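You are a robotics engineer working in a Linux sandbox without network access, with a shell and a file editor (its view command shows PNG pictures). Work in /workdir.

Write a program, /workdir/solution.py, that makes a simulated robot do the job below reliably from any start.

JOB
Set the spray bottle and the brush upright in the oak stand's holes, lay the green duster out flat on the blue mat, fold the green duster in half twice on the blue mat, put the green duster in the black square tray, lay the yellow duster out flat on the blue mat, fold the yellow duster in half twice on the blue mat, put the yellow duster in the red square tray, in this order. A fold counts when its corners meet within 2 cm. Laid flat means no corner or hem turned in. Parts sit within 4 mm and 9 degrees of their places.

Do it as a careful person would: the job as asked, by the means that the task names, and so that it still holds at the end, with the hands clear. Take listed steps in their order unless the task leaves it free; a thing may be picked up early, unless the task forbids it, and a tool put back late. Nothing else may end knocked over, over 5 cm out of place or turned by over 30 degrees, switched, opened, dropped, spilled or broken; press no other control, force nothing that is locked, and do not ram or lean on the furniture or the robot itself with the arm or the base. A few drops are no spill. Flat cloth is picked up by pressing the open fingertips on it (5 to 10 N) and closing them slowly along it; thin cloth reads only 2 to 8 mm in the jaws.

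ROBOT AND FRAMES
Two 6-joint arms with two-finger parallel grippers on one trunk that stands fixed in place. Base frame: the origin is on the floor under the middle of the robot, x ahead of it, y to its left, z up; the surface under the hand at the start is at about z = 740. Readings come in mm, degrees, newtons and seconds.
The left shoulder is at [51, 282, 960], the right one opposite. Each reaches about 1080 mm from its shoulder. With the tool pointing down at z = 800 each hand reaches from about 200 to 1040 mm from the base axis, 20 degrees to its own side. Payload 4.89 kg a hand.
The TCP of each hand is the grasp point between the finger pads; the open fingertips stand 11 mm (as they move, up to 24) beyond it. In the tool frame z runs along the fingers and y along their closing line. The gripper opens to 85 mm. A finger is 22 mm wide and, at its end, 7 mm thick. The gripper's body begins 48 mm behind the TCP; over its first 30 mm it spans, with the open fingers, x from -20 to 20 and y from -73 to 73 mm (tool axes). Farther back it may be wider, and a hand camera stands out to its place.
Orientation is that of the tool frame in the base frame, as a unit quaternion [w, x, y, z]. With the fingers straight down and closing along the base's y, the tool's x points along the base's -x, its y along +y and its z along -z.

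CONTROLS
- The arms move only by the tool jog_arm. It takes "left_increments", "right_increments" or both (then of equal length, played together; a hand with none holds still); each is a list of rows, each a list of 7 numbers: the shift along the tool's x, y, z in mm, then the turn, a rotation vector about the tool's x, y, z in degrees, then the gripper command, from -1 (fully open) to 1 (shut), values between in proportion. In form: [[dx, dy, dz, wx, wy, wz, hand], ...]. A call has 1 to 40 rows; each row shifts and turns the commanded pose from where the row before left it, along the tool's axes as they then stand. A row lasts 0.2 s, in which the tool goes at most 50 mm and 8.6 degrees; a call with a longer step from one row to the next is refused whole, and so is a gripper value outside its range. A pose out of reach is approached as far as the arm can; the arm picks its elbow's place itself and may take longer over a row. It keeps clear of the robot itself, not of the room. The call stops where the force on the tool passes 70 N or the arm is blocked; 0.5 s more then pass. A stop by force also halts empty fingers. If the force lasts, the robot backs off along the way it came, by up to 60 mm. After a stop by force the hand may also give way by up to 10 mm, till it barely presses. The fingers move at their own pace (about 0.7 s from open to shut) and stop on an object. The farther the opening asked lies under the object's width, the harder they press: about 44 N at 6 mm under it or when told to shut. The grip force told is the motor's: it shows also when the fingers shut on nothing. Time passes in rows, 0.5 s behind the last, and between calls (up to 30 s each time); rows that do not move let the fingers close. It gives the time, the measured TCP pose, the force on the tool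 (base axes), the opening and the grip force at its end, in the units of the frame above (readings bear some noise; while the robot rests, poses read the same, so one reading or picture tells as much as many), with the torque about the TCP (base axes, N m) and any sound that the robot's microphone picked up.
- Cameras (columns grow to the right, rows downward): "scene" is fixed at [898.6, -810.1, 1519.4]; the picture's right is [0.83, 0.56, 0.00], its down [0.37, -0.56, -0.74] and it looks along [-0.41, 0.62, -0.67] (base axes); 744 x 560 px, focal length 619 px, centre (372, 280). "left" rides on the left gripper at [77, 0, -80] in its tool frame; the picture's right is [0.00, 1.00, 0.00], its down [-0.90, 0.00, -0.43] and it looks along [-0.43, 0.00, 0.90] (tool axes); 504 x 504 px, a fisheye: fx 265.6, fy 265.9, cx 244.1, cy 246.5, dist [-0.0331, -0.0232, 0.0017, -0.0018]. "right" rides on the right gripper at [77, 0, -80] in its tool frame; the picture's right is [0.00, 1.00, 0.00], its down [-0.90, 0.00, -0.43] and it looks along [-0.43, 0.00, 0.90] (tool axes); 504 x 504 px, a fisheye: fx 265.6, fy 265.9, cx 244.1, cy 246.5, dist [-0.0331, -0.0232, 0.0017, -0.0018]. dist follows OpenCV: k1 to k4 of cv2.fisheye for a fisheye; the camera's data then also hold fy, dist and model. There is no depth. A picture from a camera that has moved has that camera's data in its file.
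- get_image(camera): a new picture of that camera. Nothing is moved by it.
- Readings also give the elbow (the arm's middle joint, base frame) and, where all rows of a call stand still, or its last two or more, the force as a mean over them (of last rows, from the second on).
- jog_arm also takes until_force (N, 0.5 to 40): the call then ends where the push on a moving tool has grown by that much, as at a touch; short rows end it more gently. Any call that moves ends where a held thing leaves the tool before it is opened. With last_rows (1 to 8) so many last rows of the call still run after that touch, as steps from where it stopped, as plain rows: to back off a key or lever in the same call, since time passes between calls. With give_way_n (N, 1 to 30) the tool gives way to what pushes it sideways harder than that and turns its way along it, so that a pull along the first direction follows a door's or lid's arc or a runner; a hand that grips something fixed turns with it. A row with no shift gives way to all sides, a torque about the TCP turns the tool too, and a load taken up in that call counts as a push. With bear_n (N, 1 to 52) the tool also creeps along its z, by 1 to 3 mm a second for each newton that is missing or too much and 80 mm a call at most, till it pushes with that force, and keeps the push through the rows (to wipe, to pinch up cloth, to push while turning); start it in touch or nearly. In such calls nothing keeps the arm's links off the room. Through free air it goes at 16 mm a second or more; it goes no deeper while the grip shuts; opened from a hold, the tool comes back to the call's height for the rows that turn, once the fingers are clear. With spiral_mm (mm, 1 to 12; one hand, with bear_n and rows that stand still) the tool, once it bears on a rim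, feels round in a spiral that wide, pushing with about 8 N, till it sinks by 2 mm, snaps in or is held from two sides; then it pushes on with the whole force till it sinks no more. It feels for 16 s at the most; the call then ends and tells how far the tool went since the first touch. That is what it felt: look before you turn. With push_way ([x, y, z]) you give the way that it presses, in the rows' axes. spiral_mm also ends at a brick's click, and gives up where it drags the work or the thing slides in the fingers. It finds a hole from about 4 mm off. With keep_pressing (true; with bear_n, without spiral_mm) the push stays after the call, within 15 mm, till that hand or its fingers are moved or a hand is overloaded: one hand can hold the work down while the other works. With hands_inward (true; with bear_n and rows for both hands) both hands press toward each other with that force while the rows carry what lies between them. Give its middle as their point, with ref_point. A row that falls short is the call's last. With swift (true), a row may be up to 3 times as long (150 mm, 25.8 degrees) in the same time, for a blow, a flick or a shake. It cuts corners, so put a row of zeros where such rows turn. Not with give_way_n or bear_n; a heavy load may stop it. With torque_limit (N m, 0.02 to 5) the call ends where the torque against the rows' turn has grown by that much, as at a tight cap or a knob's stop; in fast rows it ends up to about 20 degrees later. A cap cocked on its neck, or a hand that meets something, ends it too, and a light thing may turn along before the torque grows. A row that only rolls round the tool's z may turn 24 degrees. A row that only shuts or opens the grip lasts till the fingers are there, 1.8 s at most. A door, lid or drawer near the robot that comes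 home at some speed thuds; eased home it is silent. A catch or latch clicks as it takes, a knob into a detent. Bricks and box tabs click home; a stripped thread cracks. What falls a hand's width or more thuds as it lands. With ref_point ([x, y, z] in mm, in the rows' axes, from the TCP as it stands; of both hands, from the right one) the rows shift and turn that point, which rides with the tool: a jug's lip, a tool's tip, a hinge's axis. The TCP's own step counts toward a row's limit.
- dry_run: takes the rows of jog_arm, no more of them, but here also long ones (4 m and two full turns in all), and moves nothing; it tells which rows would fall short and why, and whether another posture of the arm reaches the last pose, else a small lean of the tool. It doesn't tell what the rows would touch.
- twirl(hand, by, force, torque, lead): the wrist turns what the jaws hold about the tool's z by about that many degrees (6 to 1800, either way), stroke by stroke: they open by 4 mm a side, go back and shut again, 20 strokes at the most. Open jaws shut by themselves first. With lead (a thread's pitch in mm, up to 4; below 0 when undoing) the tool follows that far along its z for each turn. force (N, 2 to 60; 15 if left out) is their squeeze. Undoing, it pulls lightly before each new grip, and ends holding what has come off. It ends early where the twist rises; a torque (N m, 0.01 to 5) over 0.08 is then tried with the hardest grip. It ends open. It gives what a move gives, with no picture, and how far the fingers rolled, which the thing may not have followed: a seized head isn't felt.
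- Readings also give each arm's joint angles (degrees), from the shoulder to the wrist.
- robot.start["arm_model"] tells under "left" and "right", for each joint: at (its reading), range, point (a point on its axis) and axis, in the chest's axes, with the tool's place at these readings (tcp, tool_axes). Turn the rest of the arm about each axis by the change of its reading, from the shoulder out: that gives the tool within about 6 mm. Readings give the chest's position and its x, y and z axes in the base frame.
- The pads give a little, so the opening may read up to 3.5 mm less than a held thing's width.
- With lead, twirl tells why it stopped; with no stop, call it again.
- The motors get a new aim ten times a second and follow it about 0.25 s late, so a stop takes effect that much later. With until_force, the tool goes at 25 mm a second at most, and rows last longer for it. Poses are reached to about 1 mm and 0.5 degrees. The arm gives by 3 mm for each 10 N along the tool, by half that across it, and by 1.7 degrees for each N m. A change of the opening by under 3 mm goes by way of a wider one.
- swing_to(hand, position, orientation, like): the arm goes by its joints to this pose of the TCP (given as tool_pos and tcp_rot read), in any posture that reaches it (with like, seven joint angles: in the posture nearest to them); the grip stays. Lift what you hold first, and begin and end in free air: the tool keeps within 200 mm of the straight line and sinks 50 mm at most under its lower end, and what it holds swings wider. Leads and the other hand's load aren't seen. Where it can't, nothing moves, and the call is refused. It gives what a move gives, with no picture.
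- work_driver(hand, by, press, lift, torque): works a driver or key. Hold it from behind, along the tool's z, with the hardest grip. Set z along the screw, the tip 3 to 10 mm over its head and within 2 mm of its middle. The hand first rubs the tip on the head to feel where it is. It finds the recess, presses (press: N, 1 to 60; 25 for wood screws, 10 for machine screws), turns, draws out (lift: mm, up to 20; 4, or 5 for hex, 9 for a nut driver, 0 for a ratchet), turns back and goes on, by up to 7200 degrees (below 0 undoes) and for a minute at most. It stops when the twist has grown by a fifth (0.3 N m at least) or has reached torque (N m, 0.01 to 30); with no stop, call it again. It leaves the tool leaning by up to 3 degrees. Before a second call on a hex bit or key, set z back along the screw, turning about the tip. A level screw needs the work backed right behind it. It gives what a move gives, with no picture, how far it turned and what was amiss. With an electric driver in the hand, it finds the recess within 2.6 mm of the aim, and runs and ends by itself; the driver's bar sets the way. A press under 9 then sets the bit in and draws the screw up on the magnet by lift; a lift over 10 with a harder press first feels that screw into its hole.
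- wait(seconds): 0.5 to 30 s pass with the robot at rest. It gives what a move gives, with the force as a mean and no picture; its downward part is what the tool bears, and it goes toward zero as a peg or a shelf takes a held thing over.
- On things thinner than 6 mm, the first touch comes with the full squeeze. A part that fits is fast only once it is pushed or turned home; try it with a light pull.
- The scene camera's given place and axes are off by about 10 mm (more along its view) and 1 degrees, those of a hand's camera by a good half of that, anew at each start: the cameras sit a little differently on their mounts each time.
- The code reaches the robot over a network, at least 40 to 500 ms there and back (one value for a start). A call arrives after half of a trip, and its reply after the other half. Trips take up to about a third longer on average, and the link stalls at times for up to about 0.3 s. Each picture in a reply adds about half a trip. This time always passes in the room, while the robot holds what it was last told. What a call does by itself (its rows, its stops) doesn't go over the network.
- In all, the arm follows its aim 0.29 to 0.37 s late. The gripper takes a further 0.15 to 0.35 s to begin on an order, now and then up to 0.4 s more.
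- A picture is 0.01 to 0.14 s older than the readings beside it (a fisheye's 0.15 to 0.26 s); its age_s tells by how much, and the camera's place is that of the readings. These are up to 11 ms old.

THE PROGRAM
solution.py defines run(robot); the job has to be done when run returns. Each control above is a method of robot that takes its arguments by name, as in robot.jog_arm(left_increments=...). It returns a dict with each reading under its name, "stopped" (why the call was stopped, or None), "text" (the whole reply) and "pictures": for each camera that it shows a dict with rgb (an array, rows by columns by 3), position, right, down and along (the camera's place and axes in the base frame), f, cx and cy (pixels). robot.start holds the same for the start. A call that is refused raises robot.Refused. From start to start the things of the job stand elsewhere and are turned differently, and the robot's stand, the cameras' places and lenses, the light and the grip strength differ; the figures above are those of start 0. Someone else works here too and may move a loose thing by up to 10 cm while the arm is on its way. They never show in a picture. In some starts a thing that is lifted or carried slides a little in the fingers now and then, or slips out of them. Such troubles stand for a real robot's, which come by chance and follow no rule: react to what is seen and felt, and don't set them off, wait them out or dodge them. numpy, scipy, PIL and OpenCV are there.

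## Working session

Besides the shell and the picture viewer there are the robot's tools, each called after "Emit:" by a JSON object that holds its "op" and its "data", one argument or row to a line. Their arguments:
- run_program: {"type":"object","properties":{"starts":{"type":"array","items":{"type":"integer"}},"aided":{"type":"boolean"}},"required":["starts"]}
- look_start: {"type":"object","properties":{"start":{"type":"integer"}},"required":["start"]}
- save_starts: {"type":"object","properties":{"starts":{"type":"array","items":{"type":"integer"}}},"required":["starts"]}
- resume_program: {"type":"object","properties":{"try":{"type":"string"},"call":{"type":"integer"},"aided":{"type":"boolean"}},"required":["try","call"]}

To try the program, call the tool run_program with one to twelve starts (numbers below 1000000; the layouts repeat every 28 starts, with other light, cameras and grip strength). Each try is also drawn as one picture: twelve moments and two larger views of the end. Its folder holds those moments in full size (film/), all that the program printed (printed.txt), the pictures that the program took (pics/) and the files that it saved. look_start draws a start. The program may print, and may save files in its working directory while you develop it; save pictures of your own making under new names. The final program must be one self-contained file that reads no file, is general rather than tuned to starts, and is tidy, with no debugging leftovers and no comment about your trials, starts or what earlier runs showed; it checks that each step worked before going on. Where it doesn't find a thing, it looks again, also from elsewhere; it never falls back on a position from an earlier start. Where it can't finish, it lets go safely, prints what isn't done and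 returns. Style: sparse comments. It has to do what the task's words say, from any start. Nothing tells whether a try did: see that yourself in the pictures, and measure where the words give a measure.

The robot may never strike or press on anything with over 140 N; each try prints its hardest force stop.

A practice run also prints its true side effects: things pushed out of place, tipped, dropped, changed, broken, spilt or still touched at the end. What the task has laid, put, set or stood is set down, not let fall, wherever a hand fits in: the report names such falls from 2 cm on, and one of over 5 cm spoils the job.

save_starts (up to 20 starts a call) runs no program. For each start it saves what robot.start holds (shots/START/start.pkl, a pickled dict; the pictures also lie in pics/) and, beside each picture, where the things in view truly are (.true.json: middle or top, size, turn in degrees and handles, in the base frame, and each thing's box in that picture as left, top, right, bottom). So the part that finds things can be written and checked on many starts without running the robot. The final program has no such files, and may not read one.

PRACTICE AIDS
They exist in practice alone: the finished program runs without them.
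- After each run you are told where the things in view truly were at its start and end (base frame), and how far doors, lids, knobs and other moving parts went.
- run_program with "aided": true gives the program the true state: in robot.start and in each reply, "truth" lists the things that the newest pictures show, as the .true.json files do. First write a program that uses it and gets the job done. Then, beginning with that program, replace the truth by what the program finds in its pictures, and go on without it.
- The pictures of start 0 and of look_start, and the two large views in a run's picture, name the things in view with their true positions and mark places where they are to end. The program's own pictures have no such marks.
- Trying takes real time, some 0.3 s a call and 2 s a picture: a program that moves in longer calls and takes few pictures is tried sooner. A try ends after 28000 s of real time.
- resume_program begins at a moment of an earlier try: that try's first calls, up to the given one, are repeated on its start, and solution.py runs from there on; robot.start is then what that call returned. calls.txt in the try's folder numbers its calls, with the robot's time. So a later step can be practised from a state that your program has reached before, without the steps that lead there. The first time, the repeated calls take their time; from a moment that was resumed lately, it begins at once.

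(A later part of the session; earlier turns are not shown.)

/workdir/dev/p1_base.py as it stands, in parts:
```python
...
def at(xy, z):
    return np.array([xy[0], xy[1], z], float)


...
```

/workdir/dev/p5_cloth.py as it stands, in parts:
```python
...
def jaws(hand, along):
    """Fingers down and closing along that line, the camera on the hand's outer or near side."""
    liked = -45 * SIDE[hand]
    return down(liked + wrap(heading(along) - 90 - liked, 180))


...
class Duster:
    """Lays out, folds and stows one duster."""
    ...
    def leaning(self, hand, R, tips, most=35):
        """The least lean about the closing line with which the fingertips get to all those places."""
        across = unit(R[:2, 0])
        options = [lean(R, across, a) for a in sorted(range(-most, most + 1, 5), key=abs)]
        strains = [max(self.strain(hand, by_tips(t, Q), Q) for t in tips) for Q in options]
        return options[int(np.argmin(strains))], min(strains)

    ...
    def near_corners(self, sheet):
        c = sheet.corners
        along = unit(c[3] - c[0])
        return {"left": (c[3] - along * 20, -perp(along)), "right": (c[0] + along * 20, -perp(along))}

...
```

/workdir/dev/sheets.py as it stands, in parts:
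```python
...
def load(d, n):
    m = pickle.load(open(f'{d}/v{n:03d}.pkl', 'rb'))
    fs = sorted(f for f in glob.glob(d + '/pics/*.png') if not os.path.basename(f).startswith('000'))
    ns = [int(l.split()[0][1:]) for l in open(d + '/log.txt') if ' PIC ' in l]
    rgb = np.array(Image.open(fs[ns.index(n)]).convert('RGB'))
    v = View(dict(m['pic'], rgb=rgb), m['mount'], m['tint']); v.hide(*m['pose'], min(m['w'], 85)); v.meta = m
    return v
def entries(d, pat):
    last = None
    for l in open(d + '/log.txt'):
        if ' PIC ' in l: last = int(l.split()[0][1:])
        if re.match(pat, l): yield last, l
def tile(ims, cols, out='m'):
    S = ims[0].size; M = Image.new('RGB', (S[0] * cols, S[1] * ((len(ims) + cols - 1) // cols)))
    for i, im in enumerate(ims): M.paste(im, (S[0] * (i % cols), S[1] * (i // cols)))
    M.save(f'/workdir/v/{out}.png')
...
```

Emit:
{"op": "run_program", "data": {
  "starts": [2,4,5,6,8,11],
  "aided": true
}}

```text
start 2: the program ran to its end; ended at 112 s after 58 calls; force stops 0; side effects: none; picture: runs/015_start2/film.png
truly, at the start (base frame, mm): oak stand middle [738.0, -509.0, 756.0], turned -30.0 degrees; spray bottle middle [567.0, -556.0, 790.0], turned 78.0 degrees; dusting brush middle [579.0, -487.0, 780.0], turned 69.0 degrees; green duster middle [570.0, 314.0, 751.0]; blue mat top [685.0, -5.0, 742.0], turned -90.0 degrees; duster tray black top [553.0, -294.0, 744.0], turned -85.0 degrees; yellow duster middle [833.0, 340.0, 753.0]; duster tray red top [792.0, -311.0, 744.0], turned -116.0 degrees
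truly, at the end (base frame, mm): oak stand middle [738.0, -509.0, 756.0], turned -30.0 degrees; spray bottle middle [567.0, -556.0, 790.0], turned 78.0 degrees; dusting brush middle [579.0, -487.0, 780.0], turned 69.0 degrees; green duster middle [603.0, 4.0, 749.0]; blue mat top [685.0, -5.0, 742.0], turned -90.0 degrees; duster tray black top [553.0, -294.0, 744.0], turned -85.0 degrees; yellow duster middle [833.0, 340.0, 753.0]; duster tray red top [792.0, -311.0, 744.0], turned -116.0 degrees; square tray middle [553.0, -294.0, 750.0], turned -85.0 degrees; square tray middle [792.0, -311.0, 750.0], turned -116.0 degrees

start 4: the program ran to its end; ended at 117 s after 56 calls; force stops 0; side effects: none; picture: runs/015_start4/film.png
truly, at the start (base frame, mm): oak stand middle [584.0, -511.0, 756.0], turned 58.0 degrees; spray bottle middle [810.0, -506.0, 790.0], turned -33.0 degrees; dusting brush middle [495.0, -424.0, 780.0], turned -86.0 degrees; green duster middle [571.0, 325.0, 751.0]; blue mat top [685.0, -5.0, 742.0], turned -90.0 degrees; duster tray black top [591.0, -280.0, 744.0], turned -91.0 degrees; yellow duster middle [864.0, 349.0, 753.0]; duster tray red top [817.0, -304.0, 744.0], turned -105.0 degrees
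truly, at the end (base frame, mm): oak stand middle [584.0, -511.0, 756.0], turned 58.0 degrees; spray bottle middle [810.0, -506.0, 790.0], turned -33.0 degrees; dusting brush middle [495.0, -424.0, 780.0], turned -86.0 degrees; green duster middle [599.0, 0.0, 749.0]; blue mat top [685.0, -5.0, 742.0], turned -90.0 degrees; duster tray black top [591.0, -280.0, 744.0], turned -91.0 degrees; yellow duster middle [864.0, 349.0, 753.0]; duster tray red top [817.0, -304.0, 744.0], turned -105.0 degrees; square tray middle [591.0, -280.0, 750.0], turned -91.0 degrees; square tray middle [817.0, -304.0, 750.0], turned -105.0 degrees

start 5: the program ran to its end; ended at 114 s after 57 calls; force stops 0; side effects: none; picture: runs/015_start5/film.png
truly, at the start (base frame, mm): oak stand middle [559.0, -497.0, 756.0], turned 85.0 degrees; spray bottle middle [799.0, -458.0, 790.0], turned 27.0 degrees; dusting brush middle [659.0, -470.0, 780.0], turned -172.0 degrees; green duster middle [558.0, 307.0, 751.0]; blue mat top [685.0, -5.0, 742.0], turned -90.0 degrees; duster tray black top [565.0, -316.0, 744.0], turned -98.0 degrees; yellow duster middle [822.0, 361.0, 753.0]; duster tray red top [780.0, -290.0, 744.0], turned -92.0 degrees; square tray middle [565.0, -316.0, 750.0], turned -98.0 degrees; square tray middle [780.0, -290.0, 750.0], turned -92.0 degrees
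truly, at the end (base frame, mm): oak stand middle [559.0, -497.0, 756.0], turned 85.0 degrees; spray bottle middle [799.0, -458.0, 790.0], turned 27.0 degrees; dusting brush middle [659.0, -470.0, 780.0], turned -172.0 degrees; green duster middle [605.0, 2.0, 749.0]; blue mat top [685.0, -5.0, 742.0], turned -90.0 degrees; duster tray black top [565.0, -316.0, 744.0], turned -98.0 degrees; yellow duster middle [822.0, 361.0, 753.0]; duster tray red top [780.0, -290.0, 744.0], turned -92.0 degrees; square tray middle [565.0, -316.0, 750.0], turned -98.0 degrees; square tray middle [780.0, -290.0, 750.0], turned -92.0 degrees

start 6: the program ran to its end; ended at 115 s after 58 calls; force stops 0; side effects: none; picture: runs/015_start6/film.png
truly, at the start (base frame, mm): oak stand middle [776.0, -469.0, 756.0], turned 163.0 degrees; spray bottle middle [504.0, -462.0, 790.0], turned 164.0 degrees; dusting brush middle [564.0, -474.0, 780.0], turned -70.0 degrees; green duster middle [582.0, 394.0, 751.0]; blue mat top [685.0, 45.0, 742.0], turned -90.0 degrees; duster tray black top [573.0, -279.0, 744.0], turned -89.0 degrees; yellow duster middle [832.0, 382.0, 753.0]; duster tray red top [779.0, -281.0, 744.0], turned -81.0 degrees; square tray middle [573.0, -279.0, 750.0], turned -89.0 degrees; square tray middle [779.0, -281.0, 750.0], turned -81.0 degrees
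truly, at the end (base frame, mm): oak stand middle [776.0, -469.0, 756.0], turned 163.0 degrees; spray bottle middle [504.0, -462.0, 790.0], turned 164.0 degrees; dusting brush middle [564.0, -474.0, 780.0], turned -70.0 degrees; green duster middle [606.0, 36.0, 749.0]; blue mat top [685.0, 45.0, 742.0], turned -90.0 degrees; duster tray black top [573.0, -279.0, 744.0], turned -89.0 degrees; yellow duster middle [832.0, 382.0, 753.0]; duster tray red top [779.0, -281.0, 744.0], turned -81.0 degrees; square tray middle [573.0, -279.0, 750.0], turned -89.0 degrees; square tray middle [779.0, -281.0, 750.0], turned -81.0 degrees

start 8: the program ran to its end; ended at 123 s after 56 calls; force stops 0; side effects: none; picture: runs/015_start8/film.png
truly, at the start (base frame, mm): oak stand middle [759.0, -470.0, 756.0], turned -37.0 degrees; spray bottle middle [498.0, -432.0, 790.0], turned -48.0 degrees; dusting brush middle [575.0, -466.0, 780.0], turned -79.0 degrees; green duster middle [562.0, 382.0, 751.0]; blue mat top [685.0, 45.0, 742.0], turned -90.0 degrees; duster tray black top [561.0, -276.0, 744.0], turned -94.0 degrees; yellow duster middle [854.0, 414.0, 753.0]; duster tray red top [778.0, -283.0, 744.0], turned -74.0 degrees; square tray middle [561.0, -276.0, 750.0], turned -94.0 degrees; square tray middle [778.0, -283.0, 750.0], turned -74.0 degrees
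truly, at the end (base frame, mm): oak stand middle [759.0, -470.0, 756.0], turned -37.0 degrees; spray bottle middle [498.0, -432.0, 790.0], turned -48.0 degrees; dusting brush middle [575.0, -466.0, 780.0], turned -79.0 degrees; green duster middle [603.0, 36.0, 749.0]; blue mat top [685.0, 45.0, 742.0], turned -90.0 degrees; duster tray black top [561.0, -276.0, 744.0], turned -94.0 degrees; yellow duster middle [854.0, 414.0, 753.0]; duster tray red top [778.0, -283.0, 744.0], turned -74.0 degrees; square tray middle [561.0, -276.0, 750.0], turned -94.0 degrees; square tray middle [778.0, -283.0, 750.0], turned -74.0 degrees

start 11: the program ran to its end; ended at 116 s after 57 calls; force stops 0; side effects: none; picture: runs/015_start11/film.png
truly, at the start (base frame, mm): oak stand middle [729.0, -476.0, 756.0], turned 117.0 degrees; spray bottle middle [560.0, -429.0, 790.0], turned -120.0 degrees; dusting brush middle [627.0, -462.0, 780.0], turned 83.0 degrees; green duster middle [578.0, 353.0, 751.0]; blue mat top [685.0, 45.0, 742.0], turned -90.0 degrees; duster tray black top [586.0, -242.0, 744.0], turned -92.0 degrees; yellow duster middle [827.0, 439.0, 753.0]; duster tray red top [781.0, -253.0, 744.0], turned -86.0 degrees; square tray middle [586.0, -242.0, 750.0], turned -92.0 degrees; square tray middle [781.0, -253.0, 750.0], turned -86.0 degrees
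truly, at the end (base frame, mm): oak stand middle [729.0, -476.0, 756.0], turned 117.0 degrees; spray bottle middle [560.0, -429.0, 790.0], turned -120.0 degrees; dusting brush middle [627.0, -462.0, 780.0], turned 83.0 degrees; green duster middle [607.0, 33.0, 749.0]; blue mat top [685.0, 45.0, 742.0], turned -90.0 degrees; duster tray black top [586.0, -242.0, 744.0], turned -92.0 degrees; yellow duster middle [827.0, 439.0, 753.0]; duster tray red top [781.0, -253.0, 744.0], turned -86.0 degrees; square tray middle [586.0, -242.0, 750.0], turned -92.0 degrees; square tray middle [781.0, -253.0, 750.0], turned -86.0 degrees
```

```bash
cd /workdir/dev; for s in 2 4 5 6 8 11; do grep "PAR" ../runs/015_start$s/log.txt; grep NOTE ../runs/015_start$s/log.txt | tail -5 | grep -v arc | sed 's/sides.*TRUE.*\]\]//' | cut -c6-200; done; python3 - <<'E'
from sheets import *
ims=[]
for s in (2,4,5,6,8,11):
    d=f'../runs/015_start{s}'
    E=list(entries(d,'SHOT')); N=[n for n,l in entries(d,'NOTE (fold1|slid)')]
    for n in [E[i][0] for i in (0,1,2,3,4,5)]+N[1:]:
        v=load(d,n); box=(100,140,400,340) if n not in N else (40,40,460,320)
        im=Image.fromarray(np.uint8(np.clip(v.rgb*1.25,0,1)**.9*255)).crop(box).resize((270,180),Image.LANCZOS)
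        ImageDraw.Draw(im).text((3,3),f'{s} {n} {v.meta["hand"]}',fill=(255,0,255)); ims.append(im)
tile(ims,7)
E
```

```text
PAR {'inset': 36, 'width': 40, 'depth': 32, 'tilt': 0, 'height': 80}
sheet green c [[509, -127], [762, -137], [773, 123], [515, 132]]  758.0
fold1 green c [[495, -123], [626, -128], [640, 138], [508, 125]]  760.0
slid green c [[530, -124], [662, -129], [669, 140], [537, 122]]  761.0
PAR {'inset': 20, 'width': 28, 'depth': 20, 'tilt': 0, 'height': 80}
sheet green c [[506, -134], [760, -134], [757, 124], [501, 127]]  754.0
fold1 green c [[502, -133], [630, -131], [630, 136], [503, 126]]  762.0
slid green c [[535, -131], [665, -132], [662, 137], [536, 124]]  762.0
PAR {'inset': 20, 'width': 40, 'depth': 32, 'tilt': 35, 'height': 80}
sheet green c [[512, -128], [765, -131], [766, 126], [514, 132]]  754.0
fold1 green c [[503, -127], [632, -129], [640, 138], [514, 127]]  761.0
slid green c [[537, -126], [668, -128], [670, 140], [545, 125]]  761.0
PAR {'inset': 11, 'width': 40, 'depth': 32, 'tilt': 0, 'height': 80}
sheet green c [[514, -94], [769, -97], [770, 163], [512, 166]]  754.0
fold1 green c [[490, -85], [628, -99], [643, 172], [513, 166]]  763.0
slid green c [[523, -83], [662, -100], [679, 171], [551, 165]]  762.0
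PAR {'inset': 20, 'width': 40, 'depth': 32, 'tilt': 0, 'height': 115}
sheet green c [[514, -98], [765, -99], [767, 162], [509, 162]]  753.0
fold1 green c [[509, -96], [637, -94], [632, 173], [504, 157]]  760.0
slid green c [[545, -95], [674, -91], [659, 176], [530, 154]]  760.0
PAR {'inset': 48, 'width': 40, 'depth': 32, 'tilt': 35, 'height': 80}
sheet green c [[514, -102], [767, -97], [761, 161], [505, 157]]  756.0
fold1 green c [[511, -98], [641, -97], [634, 171], [506, 156]]  762.0
slid green c [[548, -98], [679, -96], [664, 172], [537, 152]]  762.0
```

View /workdir/v/m.png

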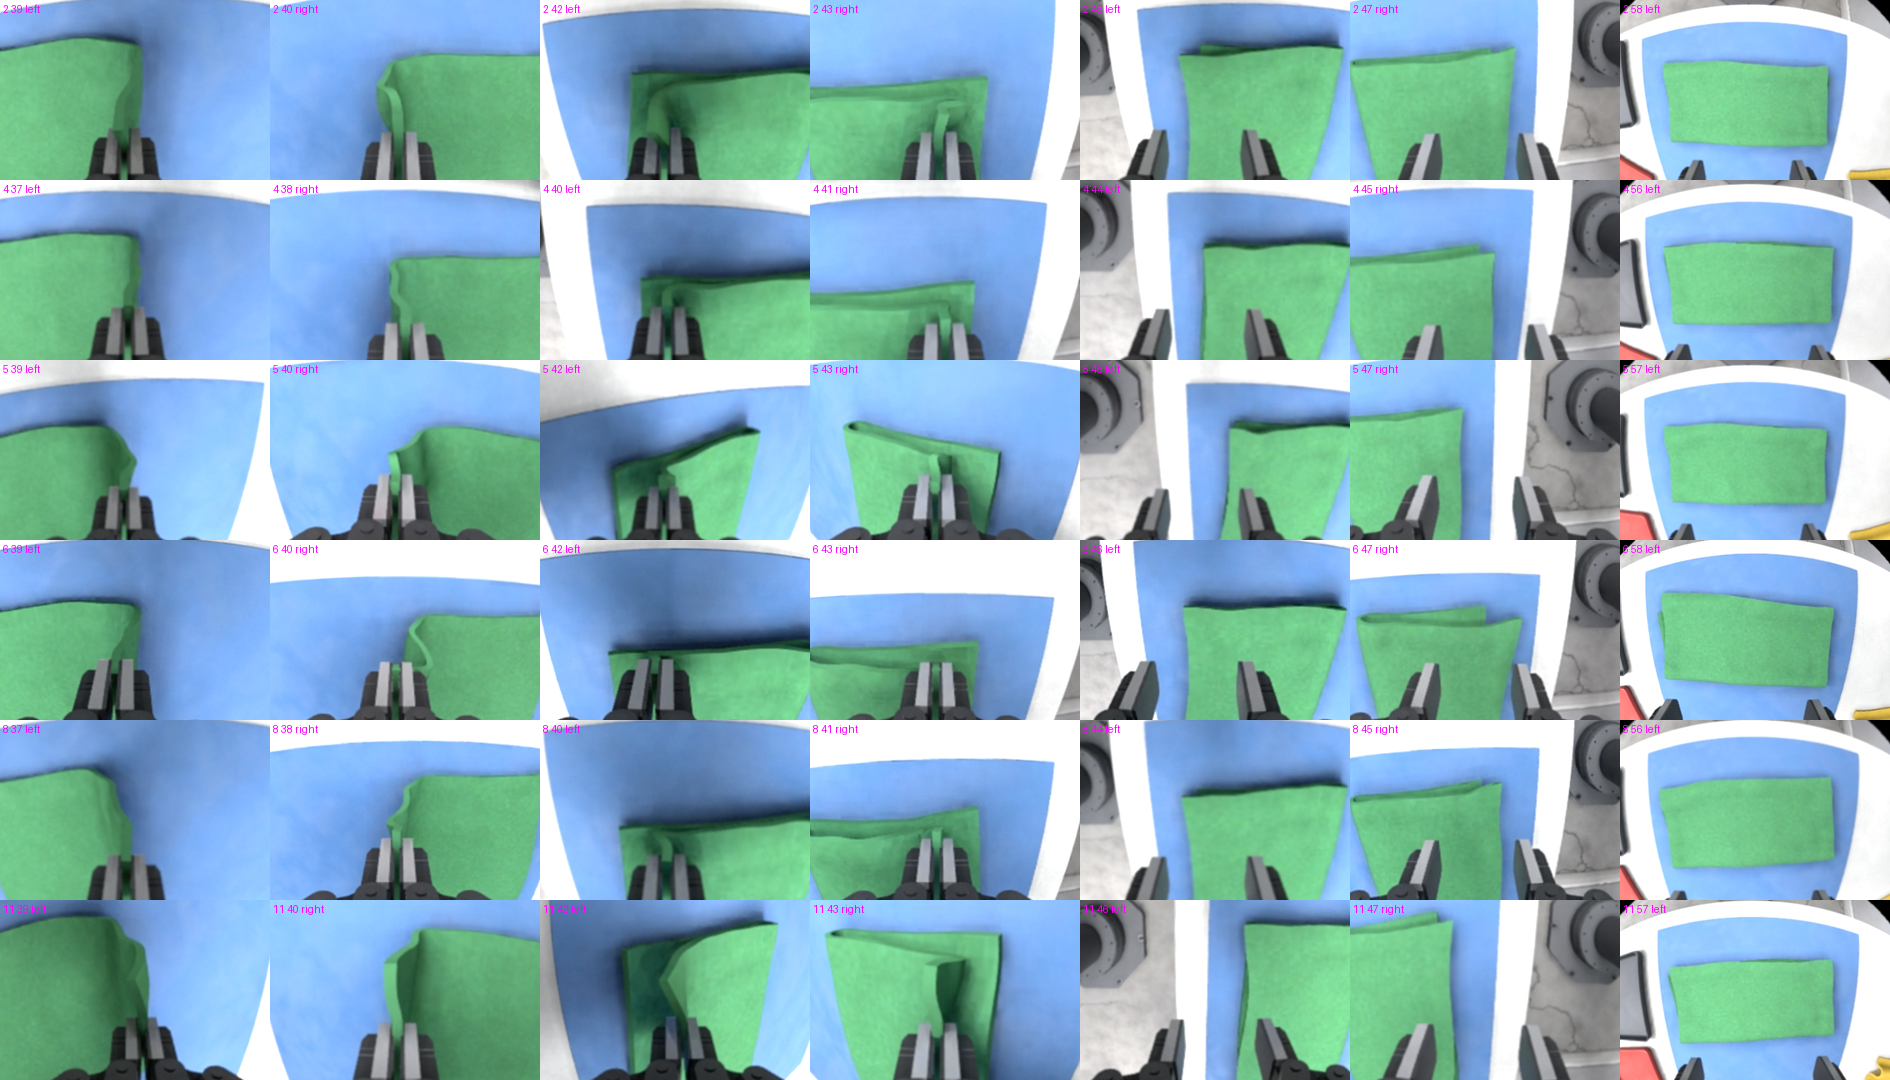

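```bash
cd /workdir/dev; grep -v "look_from\|park\|PIC\|NOTE" ../runs/013_start1/log.txt | grep -A7 "^#8[2-4] " | cut -c1-200 | head -8; python3 - <<'E'
import json,glob
exec(''.join(open(f).read() for f in ('p1_base.py','p2_vision.py','p3_motion.py','p4_items.py','p5_cloth.py')))
class B: pass
for i in range(28):
    T={}
    for f in glob.glob(f'../shots/{i}/pics/*.true.json'):
        j=json.load(open(f))
        for t in (j['things'] if isinstance(j,dict) else j): T[t['name']]=t
    b=B(); b.mat=np.array(T['blue mat']['top'][:2]); o=f'{i} {b.mat}'
    for col in ('green','yellow'):
        d=Duster(None,b,col,''); c=np.array(T[col+' duster']['corners'])[:,:2]; m=c.mean(0)
        s=B(); s.corners=np.array([c[np.argmax((c-m)@k)] for k in ([-1,-1],[1,-1],[1,1],[-1,1])])
        o+=f' | {col} {(s.corners[0]-b.mat).astype(int)} {(s.corners[3]-b.mat).astype(int)}'
        for h,(p,v) in d.near_corners(s).items():
            R,st=d.leaning(h,jaws(h,v),[at(p,790),at(p+v*32,746)])
            o+=f' {h[0]}{np.degrees(np.arcsin(R[1,2])):.0f}/{st:.0f}'
    print(o)
E
```

```text
#82 t=221.9 scoop:751<spread:790<lay_flat:822  | l [667.9, 181.1, 772.3] F[-0.9, -0.2, -0.7] w40.2 | r [666.9, -37.9, 771.8] F[0.5, -0.7, 0.4] w40.3  
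#83 t=223.7 scoop:752<spread:790<lay_flat:822 {'bear_n': 7} | l [668.1, 181.1, 767.3] F[-0.2, 1.8, 6.8] w40.2 | r [667.6, -38.1, 767.2] F[-0.5, -0.3, 5.3] w40.9  
#84 t=227.1 scoop:753<spread:790<lay_flat:822 {'bear_n': 7} | l [685.8, 180.3, 769.2] F[-2.0, -0.7, 5.6] w6.4 | r [685.2, -37.4, 769.1] F[-1.0, -0.2, 7.9] w4.0  
#85 t=232.1 spread:801<lay_flat:822  | l [614.3, 184.4, 1010.2] F[-0.3, -0.1, 0.3] w5.5 | r [614.1, -34.1, 1010.1] F[-0.8, 0.1, 0.3] w4.0  
#86 t=238.3 spread:803<lay_flat:822  | l [876.5, 184.8, 772.3] F[0.4, -0.8, 0.6] w5.5 | r [876.4, -33.5, 774.2] F[-0.9, 0.1, 2.8] w4.0  
#87 t=240.8 release:764<spread:805<lay_flat:822  | l [894.7, 185.5, 842.0] F[-0.3, -0.5, -0.5] w40.5 | r [891.5, -35.5, 843.4] F[-0.6, 0.7, 0.2] w39.6  
#90 t=247.2 rise:473<see:734<lay_flat:814  | l [893.9, 185.3, 858.4] F[0.1, 1.1, 0.2] w40.5  
#95 t=259.4 scoop:751<spread:790<lay_flat:822  | l [671.5, 136.8, 771.4] F[0.0, -0.1, 0.2] w40.1 | r [721.2, -39.8, 771.4] F[0.1, 0.1, 0.4] w40.0  
0 [635.  45.] | green [-202  177] [-233  428] l0/0 r0/0 | yellow [ 77 219] [ 68 472] l10/0 r30/0
1 [835.  95.] | green [-200  246] [-232  497] l15/0 r30/0 | yellow [ 69 247] [102 497] l15/0 r35/164
2 [685.  -5.] | green [-212  192] [-209  445] l5/0 r0/0 | yellow [ 57 232] [ 74 484] l15/0 r25/0
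3 [785.  45.] | green [-205  220] [-212  472] l10/0 r0/0 | yellow [ 54 225] [134 465] l9/0 r33/51
4 [685.  -5.] | green [-200  196] [-218  448] l5/0 r0/0 | yellow [ 96 236] [ 96 488] l20/0 r35/11
5 [685.  -5.] | green [-210  176] [-233  428] l0/0 r0/0 | yellow [ 67 239] [ 40 490] l20/0 r35/1
6 [685.  45.] | green [-187  214] [-208  466] l5/0 r0/0 | yellow [ 60 221] [ 68 474] l10/0 r35/0
7 [785.  45.] | green [-188  213] [-221  464] l10/0 r0/0 | yellow [ 38 248] [ 37 500] l20/0 r35/83
8 [685.  45.] | green [-215  207] [-222  459] l0/0 r0/0 | yellow [127 231] [ 48 471] l14/0 r33/101
9 [785.  45.] | green [-188  240] [-212  491] l15/0 r5/0 | yellow [ 66 190] [ 70 442] l5/0 r35/70
10 [785.  45.] | green [-218  186] [-225  439] l0/0 r0/0 | yellow [ 92 226] [ 46 474] l15/0 r34/135
11 [685.  45.] | green [-198  177] [-207  430] l0/0 r0/0 | yellow [ 42 290] [ 79 539] l25/0 r35/22
12 [735.  45.] | green [-203  200] [-227  452] l5/0 r0/0 | yellow [ 41 251] [ 74 501] l20/0 r35/34
13 [835.  -5.] | green [-220  196] [-209  448] l5/0 r0/0 | yellow [ 99 219] [ 31 462] l14/0 r34/166
14 [635.  45.] | green [-222  196] [-213  449] l0/0 r0/0 | yellow [ 34 292] [101 536] l24/0 r29/0
15 [735.  -5.] | green [-189  203] [-224  453] l10/0 r0/0 | yellow [ 51 208] [113 452] l10/0 r24/0
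16 [685.  45.] | green [-212  225] [-213  478] l5/0 r0/0 | yellow [113 243] [ 78 493] l20/0 r35/75
17 [685.  45.] | green [-195  228] [-226  479] l10/0 r0/0 | yellow [ 67 237] [ 69 489] l15/0 r35/18
18 [635.  -5.] | green [-191  190] [-218  441] l0/0 r0/0 | yellow [121 235] [ 51 477] l14/0 r33/24
19 [635.  -5.] | green [-220  276] [-200  528] l20/0 r0/0 | yellow [110 198] [ 81 449] l10/0 r25/0
20 [685.  45.] | green [-200  212] [-207  464] l5/0 r0/0 | yellow [106 216] [ 85 468] l10/0 r35/46
21 [635.  -5.] | green [-212  193] [-207  446] l5/0 r0/0 | yellow [ 47 288] [122 529] l29/0 r19/0
22 [785.  -5.] | green [-209  225] [-203  477] l15/0 r0/0 | yellow [ 66 242] [ 94 493] l20/0 r35/61
23 [835.  -5.] | green [-190  231] [-203  483] l15/0 r5/0 | yellow [104 200] [106 453] l10/7 r35/126
24 [685.  95.] | green [-210  192] [-230  444] l0/0 r0/0 | yellow [ 22 244] [ 94 486] l14/0 r33/0
25 [635.  -5.] | green [-215  209] [-202  461] l5/0 r0/0 | yellow [ 97 213] [ 96 465] l10/0 r20/0
26 [685.  -5.] | green [-193  214] [-205  467] l10/0 r0/0 | yellow [ 51 227] [ 81 477] l15/0 r20/0
27 [785.  95.] | green [-189  236] [-226  486] l10/0 r20/0 | yellow [ 45 234] [ 78 484] l15/0 r35/97
```

```bash
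cd /workdir/dev && ls -la && cat p1_base.py && cat p3_motion.py
```

```text
total 160
drwxr-xr-x 2 agent agent  4096 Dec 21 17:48 .
drwxr-xr-x 8 agent agent  4096 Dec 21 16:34 ..
-rw-r--r-- 1 agent agent  1844 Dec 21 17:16 cal.pkl
-rw-r--r-- 1 agent agent   834 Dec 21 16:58 cam.py
-rw-r--r-- 1 agent agent  1425 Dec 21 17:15 colstat.py
-rw-r--r-- 1 agent agent  3916 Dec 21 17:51 dbg.py
-rw-r--r-- 1 agent agent  1000 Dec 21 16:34 e1.py
-rw-r--r-- 1 agent agent  1401 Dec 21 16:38 e2.py
-rw-r--r-- 1 agent agent  1958 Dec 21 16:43 e3.py
-rw-r--r-- 1 agent agent  1180 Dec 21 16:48 e4.py
-rw-r--r-- 1 agent agent  1152 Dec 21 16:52 e5.py
-rw-r--r-- 1 agent agent   275 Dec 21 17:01 e6.py
-rw-r--r-- 1 agent agent  1863 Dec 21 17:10 e7.py
-rw-r--r-- 1 agent agent   874 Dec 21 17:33 m_cloth.py
-rw-r--r-- 1 agent agent  2276 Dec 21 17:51 m_f1.py
-rw-r--r-- 1 agent agent   477 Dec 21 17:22 m_items.py
-rw-r--r-- 1 agent agent   213 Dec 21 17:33 mk.sh
-rw-r--r-- 1 agent agent  1025 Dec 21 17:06 mont.py
-rw-r--r-- 1 agent agent  3254 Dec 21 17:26 p1_base.py
-rw-r--r-- 1 agent agent 11804 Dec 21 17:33 p2_vision.py
-rw-r--r-- 1 agent agent  4286 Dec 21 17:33 p3_motion.py
-rw-r--r-- 1 agent agent  9316 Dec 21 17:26 p4_items.py
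-rw-r--r-- 1 agent agent  9874 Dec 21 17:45 p5_cloth.py
-rw-r--r-- 1 agent agent   647 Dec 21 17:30 seq.py
-rw-r--r-- 1 agent agent  2090 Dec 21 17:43 sheets.py
-rw-r--r-- 1 agent agent   616 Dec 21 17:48 shots.py
-rw-r--r-- 1 agent agent   705 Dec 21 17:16 t_cal.py
-rw-r--r-- 1 agent agent  1844 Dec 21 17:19 t_find.py
-rw-r--r-- 1 agent agent   891 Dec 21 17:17 t_ortho.py
-rw-r--r-- 1 agent agent 12728 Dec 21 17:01 xlib.py
"""Seats the spray bottle and the brush, then lays out, folds and stows both dusters."""
import cv2
import numpy as np
from scipy.optimize import least_squares
from scipy.spatial.transform import Rotation

TABLE, MAT, HOLE_FLOOR, TRAY_RIM, STAND_TOP = 740.0, 742.0, 748.0, 760.0, 772.0
ITEMS = {  # sizes are radii; "hole" is the hole's place along the stand
    "spray bottle": dict(colour="teal", height=100.0, top=99.0, crown=9.0, body=16.0, grip=66.0, hole=24.0, bore=17.3),
    "brush": dict(colour="brown", height=81.0, top=78.0, crown=14.0, body=14.5, grip=57.0, hole=-28.0, bore=13.3),
}
HANDS = ("left", "right")
SIDE = {"left": 1, "right": -1}
LENS = np.array([77.0, 0.0, -80.0])
PARK = {"left": np.array([430.0, 400.0, 1000.0]), "right": np.array([400.0, -520.0, 1000.0])}
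STRETCH = 798.0
UP = np.array([0.0, 0.0, 1.0])


class Unfinished(Exception):
    pass


# ---------------------------------------------------------------- geometry

def unit(v):
    v = np.asarray(v, float)
    return v / (np.linalg.norm(v) + 1e-12)


def dist(a, b):
    return float(np.linalg.norm(np.subtract(a, b)))


def heading(v):
    return float(np.degrees(np.arctan2(v[1], v[0])))


def toward(a):
    return np.array([np.cos(np.radians(a)), np.sin(np.radians(a))])


def perp(v):
    return np.array([-v[1], v[0]])


def wrap(a, period=360):
    return (a + period / 2) % period - period / 2


def at(xy, z):
    return np.array([xy[0], xy[1], z], float)


def turn(v):
    return Rotation.from_rotvec(np.asarray(v, float), degrees=True).as_matrix()


def rotvec(R):
    return Rotation.from_matrix(R).as_rotvec(degrees=True)


def down(yaw=0.0):
    return turn([0, 0, yaw]) @ np.diag([-1.0, 1.0, -1.0])


def lean(R, way, angle):
    """Tilts the fingers toward a level direction."""
    return turn(np.array([way[1], -way[0], 0.0]) * angle) @ R


def tip(width):
    """How far the fingertips stand beyond the TCP."""
    return float(np.interp(width, [0, 20, 35, 50, 70, 85], [24, 23.7, 22.5, 20.3, 16, 11]))


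def gripper_parts(width, margin=0):
    """Points over the pads, links, body, camera and rear box, in the tool's frame."""
    def block(x, y, z):
        axes = [np.linspace(min(a) - margin, max(a) + margin, 4) for a in (x, y, z)]
        return np.stack(np.meshgrid(*axes), -1).reshape(-1, 3)

    w, end = width / 2, tip(width)
    parts = [block((-11, 11), (s * w, s * (w + 12)), (end - 38, end)) for s in (1, -1)]
    parts += [block((-18, 18), (s * w, s * (w + 28)), (-48, end - 38)) for s in (1, -1)]
    return parts + [block((-20, 20), (-73, 73), (-78, -48)), block((55, 100), (-22, 22), (-110, -70)),
                    block((-75, 40), (-40, 40), (-130, -85))]


def posture(hand, p, R):
    """The arm's stretch (817 is straight) and the place of its first wrist joint."""
    s = SIDE[hand]
    base = np.array([60.0, 420.0 * s, 960.0])
    centre = p - 242 * R[:, 2]
    d = centre - base
    a = np.arctan2(d[1], d[0]) + s * np.arcsin(min(1.0, 133.5 / np.hypot(d[0], d[1])))
    ahead, across = np.array([np.cos(a), np.sin(a), 0]), np.array([-np.sin(a), np.cos(a), 0])
    wrist = centre - 100 * unit(np.cross(R[:, 2], across)) + s * 127 * across
    return float(np.hypot((wrist - base) @ ahead, wrist[2] - base[2])), wrist


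# ------------------------------------------------------------------ motion

class Blocked(Exception):
    pass


def way(p=None, R=None, width=None, rows=1):
    """A waypoint; None keeps what the hand has."""
    return p, R, width, rows


class Arms:
    """Keeps each hand's commanded pose and turns waypoints into rows."""

    def __init__(self, robot):
        self.robot, self.state = robot, dict(robot.start)
        self.aim = {h: (*self.pose(h), 85.0) for h in HANDS}
        self.mount = {h: np.zeros(6) for h in HANDS}
        self.tint = {h: None for h in HANDS}

    def pose(self, hand):
        w, x, y, z = self.state[hand + "_tcp_rot"]
        return np.array(self.state[hand + "_tool_pos"], float), Rotation.from_quat([x, y, z, w]).as_matrix()

    def width(self, hand):
        return self.state[hand + "_grip_width"]

    def move(self, plans, step=48.0, **options):
        """Plays equally long lists of waypoints together; tells whether the call was stopped."""
        rows = {h: [] for h in plans}
        for ways in zip(*plans.values()):
            legs, n = {}, 1
            for h, (p, R, w, least) in zip(plans, ways):
                p0, R0, w0 = self.aim[h]
                self.aim[h] = p, R, w = (p0 if p is None else np.asarray(p, float), R0 if R is None else R,
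                                         w0 if w is None else w)
                legs[h] = (p - p0, R0, rotvec(R0.T @ R), w0, w)
                n = max(n, least, int(np.ceil(max(dist(p, p0) / step, np.linalg.norm(legs[h][2]) / 8.4))))
            for h, (shift, R0, spin, w0, w) in legs.items():
                for i in range(n):
                    grip = np.clip(1 - 2 * (w0 + (w - w0) * (i + 1) / n) / 85, -1, 1)
                    rows[h].append(np.r_[shift @ R0 @ turn(spin * i / n) / n, spin / n, grip].tolist())
        stopped = None
        for first in range(0, len(rows[h]), 40):
            reply = self.robot.jog_arm(**{h + "_increments": r[first:first + 40] for h, r in rows.items()}, **options)
            self.state.update(reply)
            stopped = reply["stopped"]
            if stopped:
                break
        for h in plans:
            (p, R), (p0, R0, w) = self.pose(h), self.aim[h]
            strayed = np.linalg.norm(rotvec(R.T @ R0)) > 2
            self.aim[h] = (p if stopped or options else p + np.clip(p0 - p, -2, 2), R if strayed else R0, w)
        if stopped and not options:
            raise Blocked(stopped)
        return stopped

    def go(self, hand, p=None, R=None, width=None, rows=1, **options):
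        return self.move({hand: [way(p, R, width, rows)]}, **options)

    def settle(self, hand, p):
        """Trims the level position to a fraction of a millimetre."""
        for _ in range(4):
            miss = (p - self.pose(hand)[0]) * [1, 1, 0]
            if np.linalg.norm(miss) < 0.45:
                break
            self.move({hand: [way(self.aim[hand][0] + miss), way(rows=1)]})

    def look(self, hand):
        reply = self.robot.get_image(camera=hand)
        self.state.update(reply)
        view = View(reply["pictures"][hand], self.mount[hand], self.tint[hand])
        view.hide(*self.pose(hand), min(self.width(hand), 85))
        return view

    def look_from(self, hand, lens, yaw=0.0, pitch=0.0, width=None):
        """Takes a picture with the lens at that place, or as near to it as the arm reaches."""
        R = lean(down(yaw), toward(yaw), pitch)
        p = np.asarray(lens, float) - R @ LENS
        while posture(hand, p, R)[0] > STRETCH:
            p -= at(unit(p[:2] - [60, 420 * SIDE[hand]]) * 5, 0)
        self.move({hand: [way(p, R, width), way(rows=2)]})
        return self.look(hand)

    def rise(self, hands, z):
        plans = {}
        for h in hands:
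            p, R, _ = self.aim[h]
            p = at(p, max(p[2], z))
            while posture(h, p, R)[0] > STRETCH + 8:
                p -= at(unit(p[:2] - [60, 420 * SIDE[h]]) * 3, 0)
            plans[h] = [way(p)]
        self.move(plans)

    def park(self, *hands):
        away = [h for h in hands if dist(self.aim[h][0], PARK[h]) > 20]
        if any(self.aim[h][0][2] < 870 for h in away):
            self.rise(away, 900)
        if away:
            self.move({h: [way(PARK[h], down(), 85)] for h in away})
```

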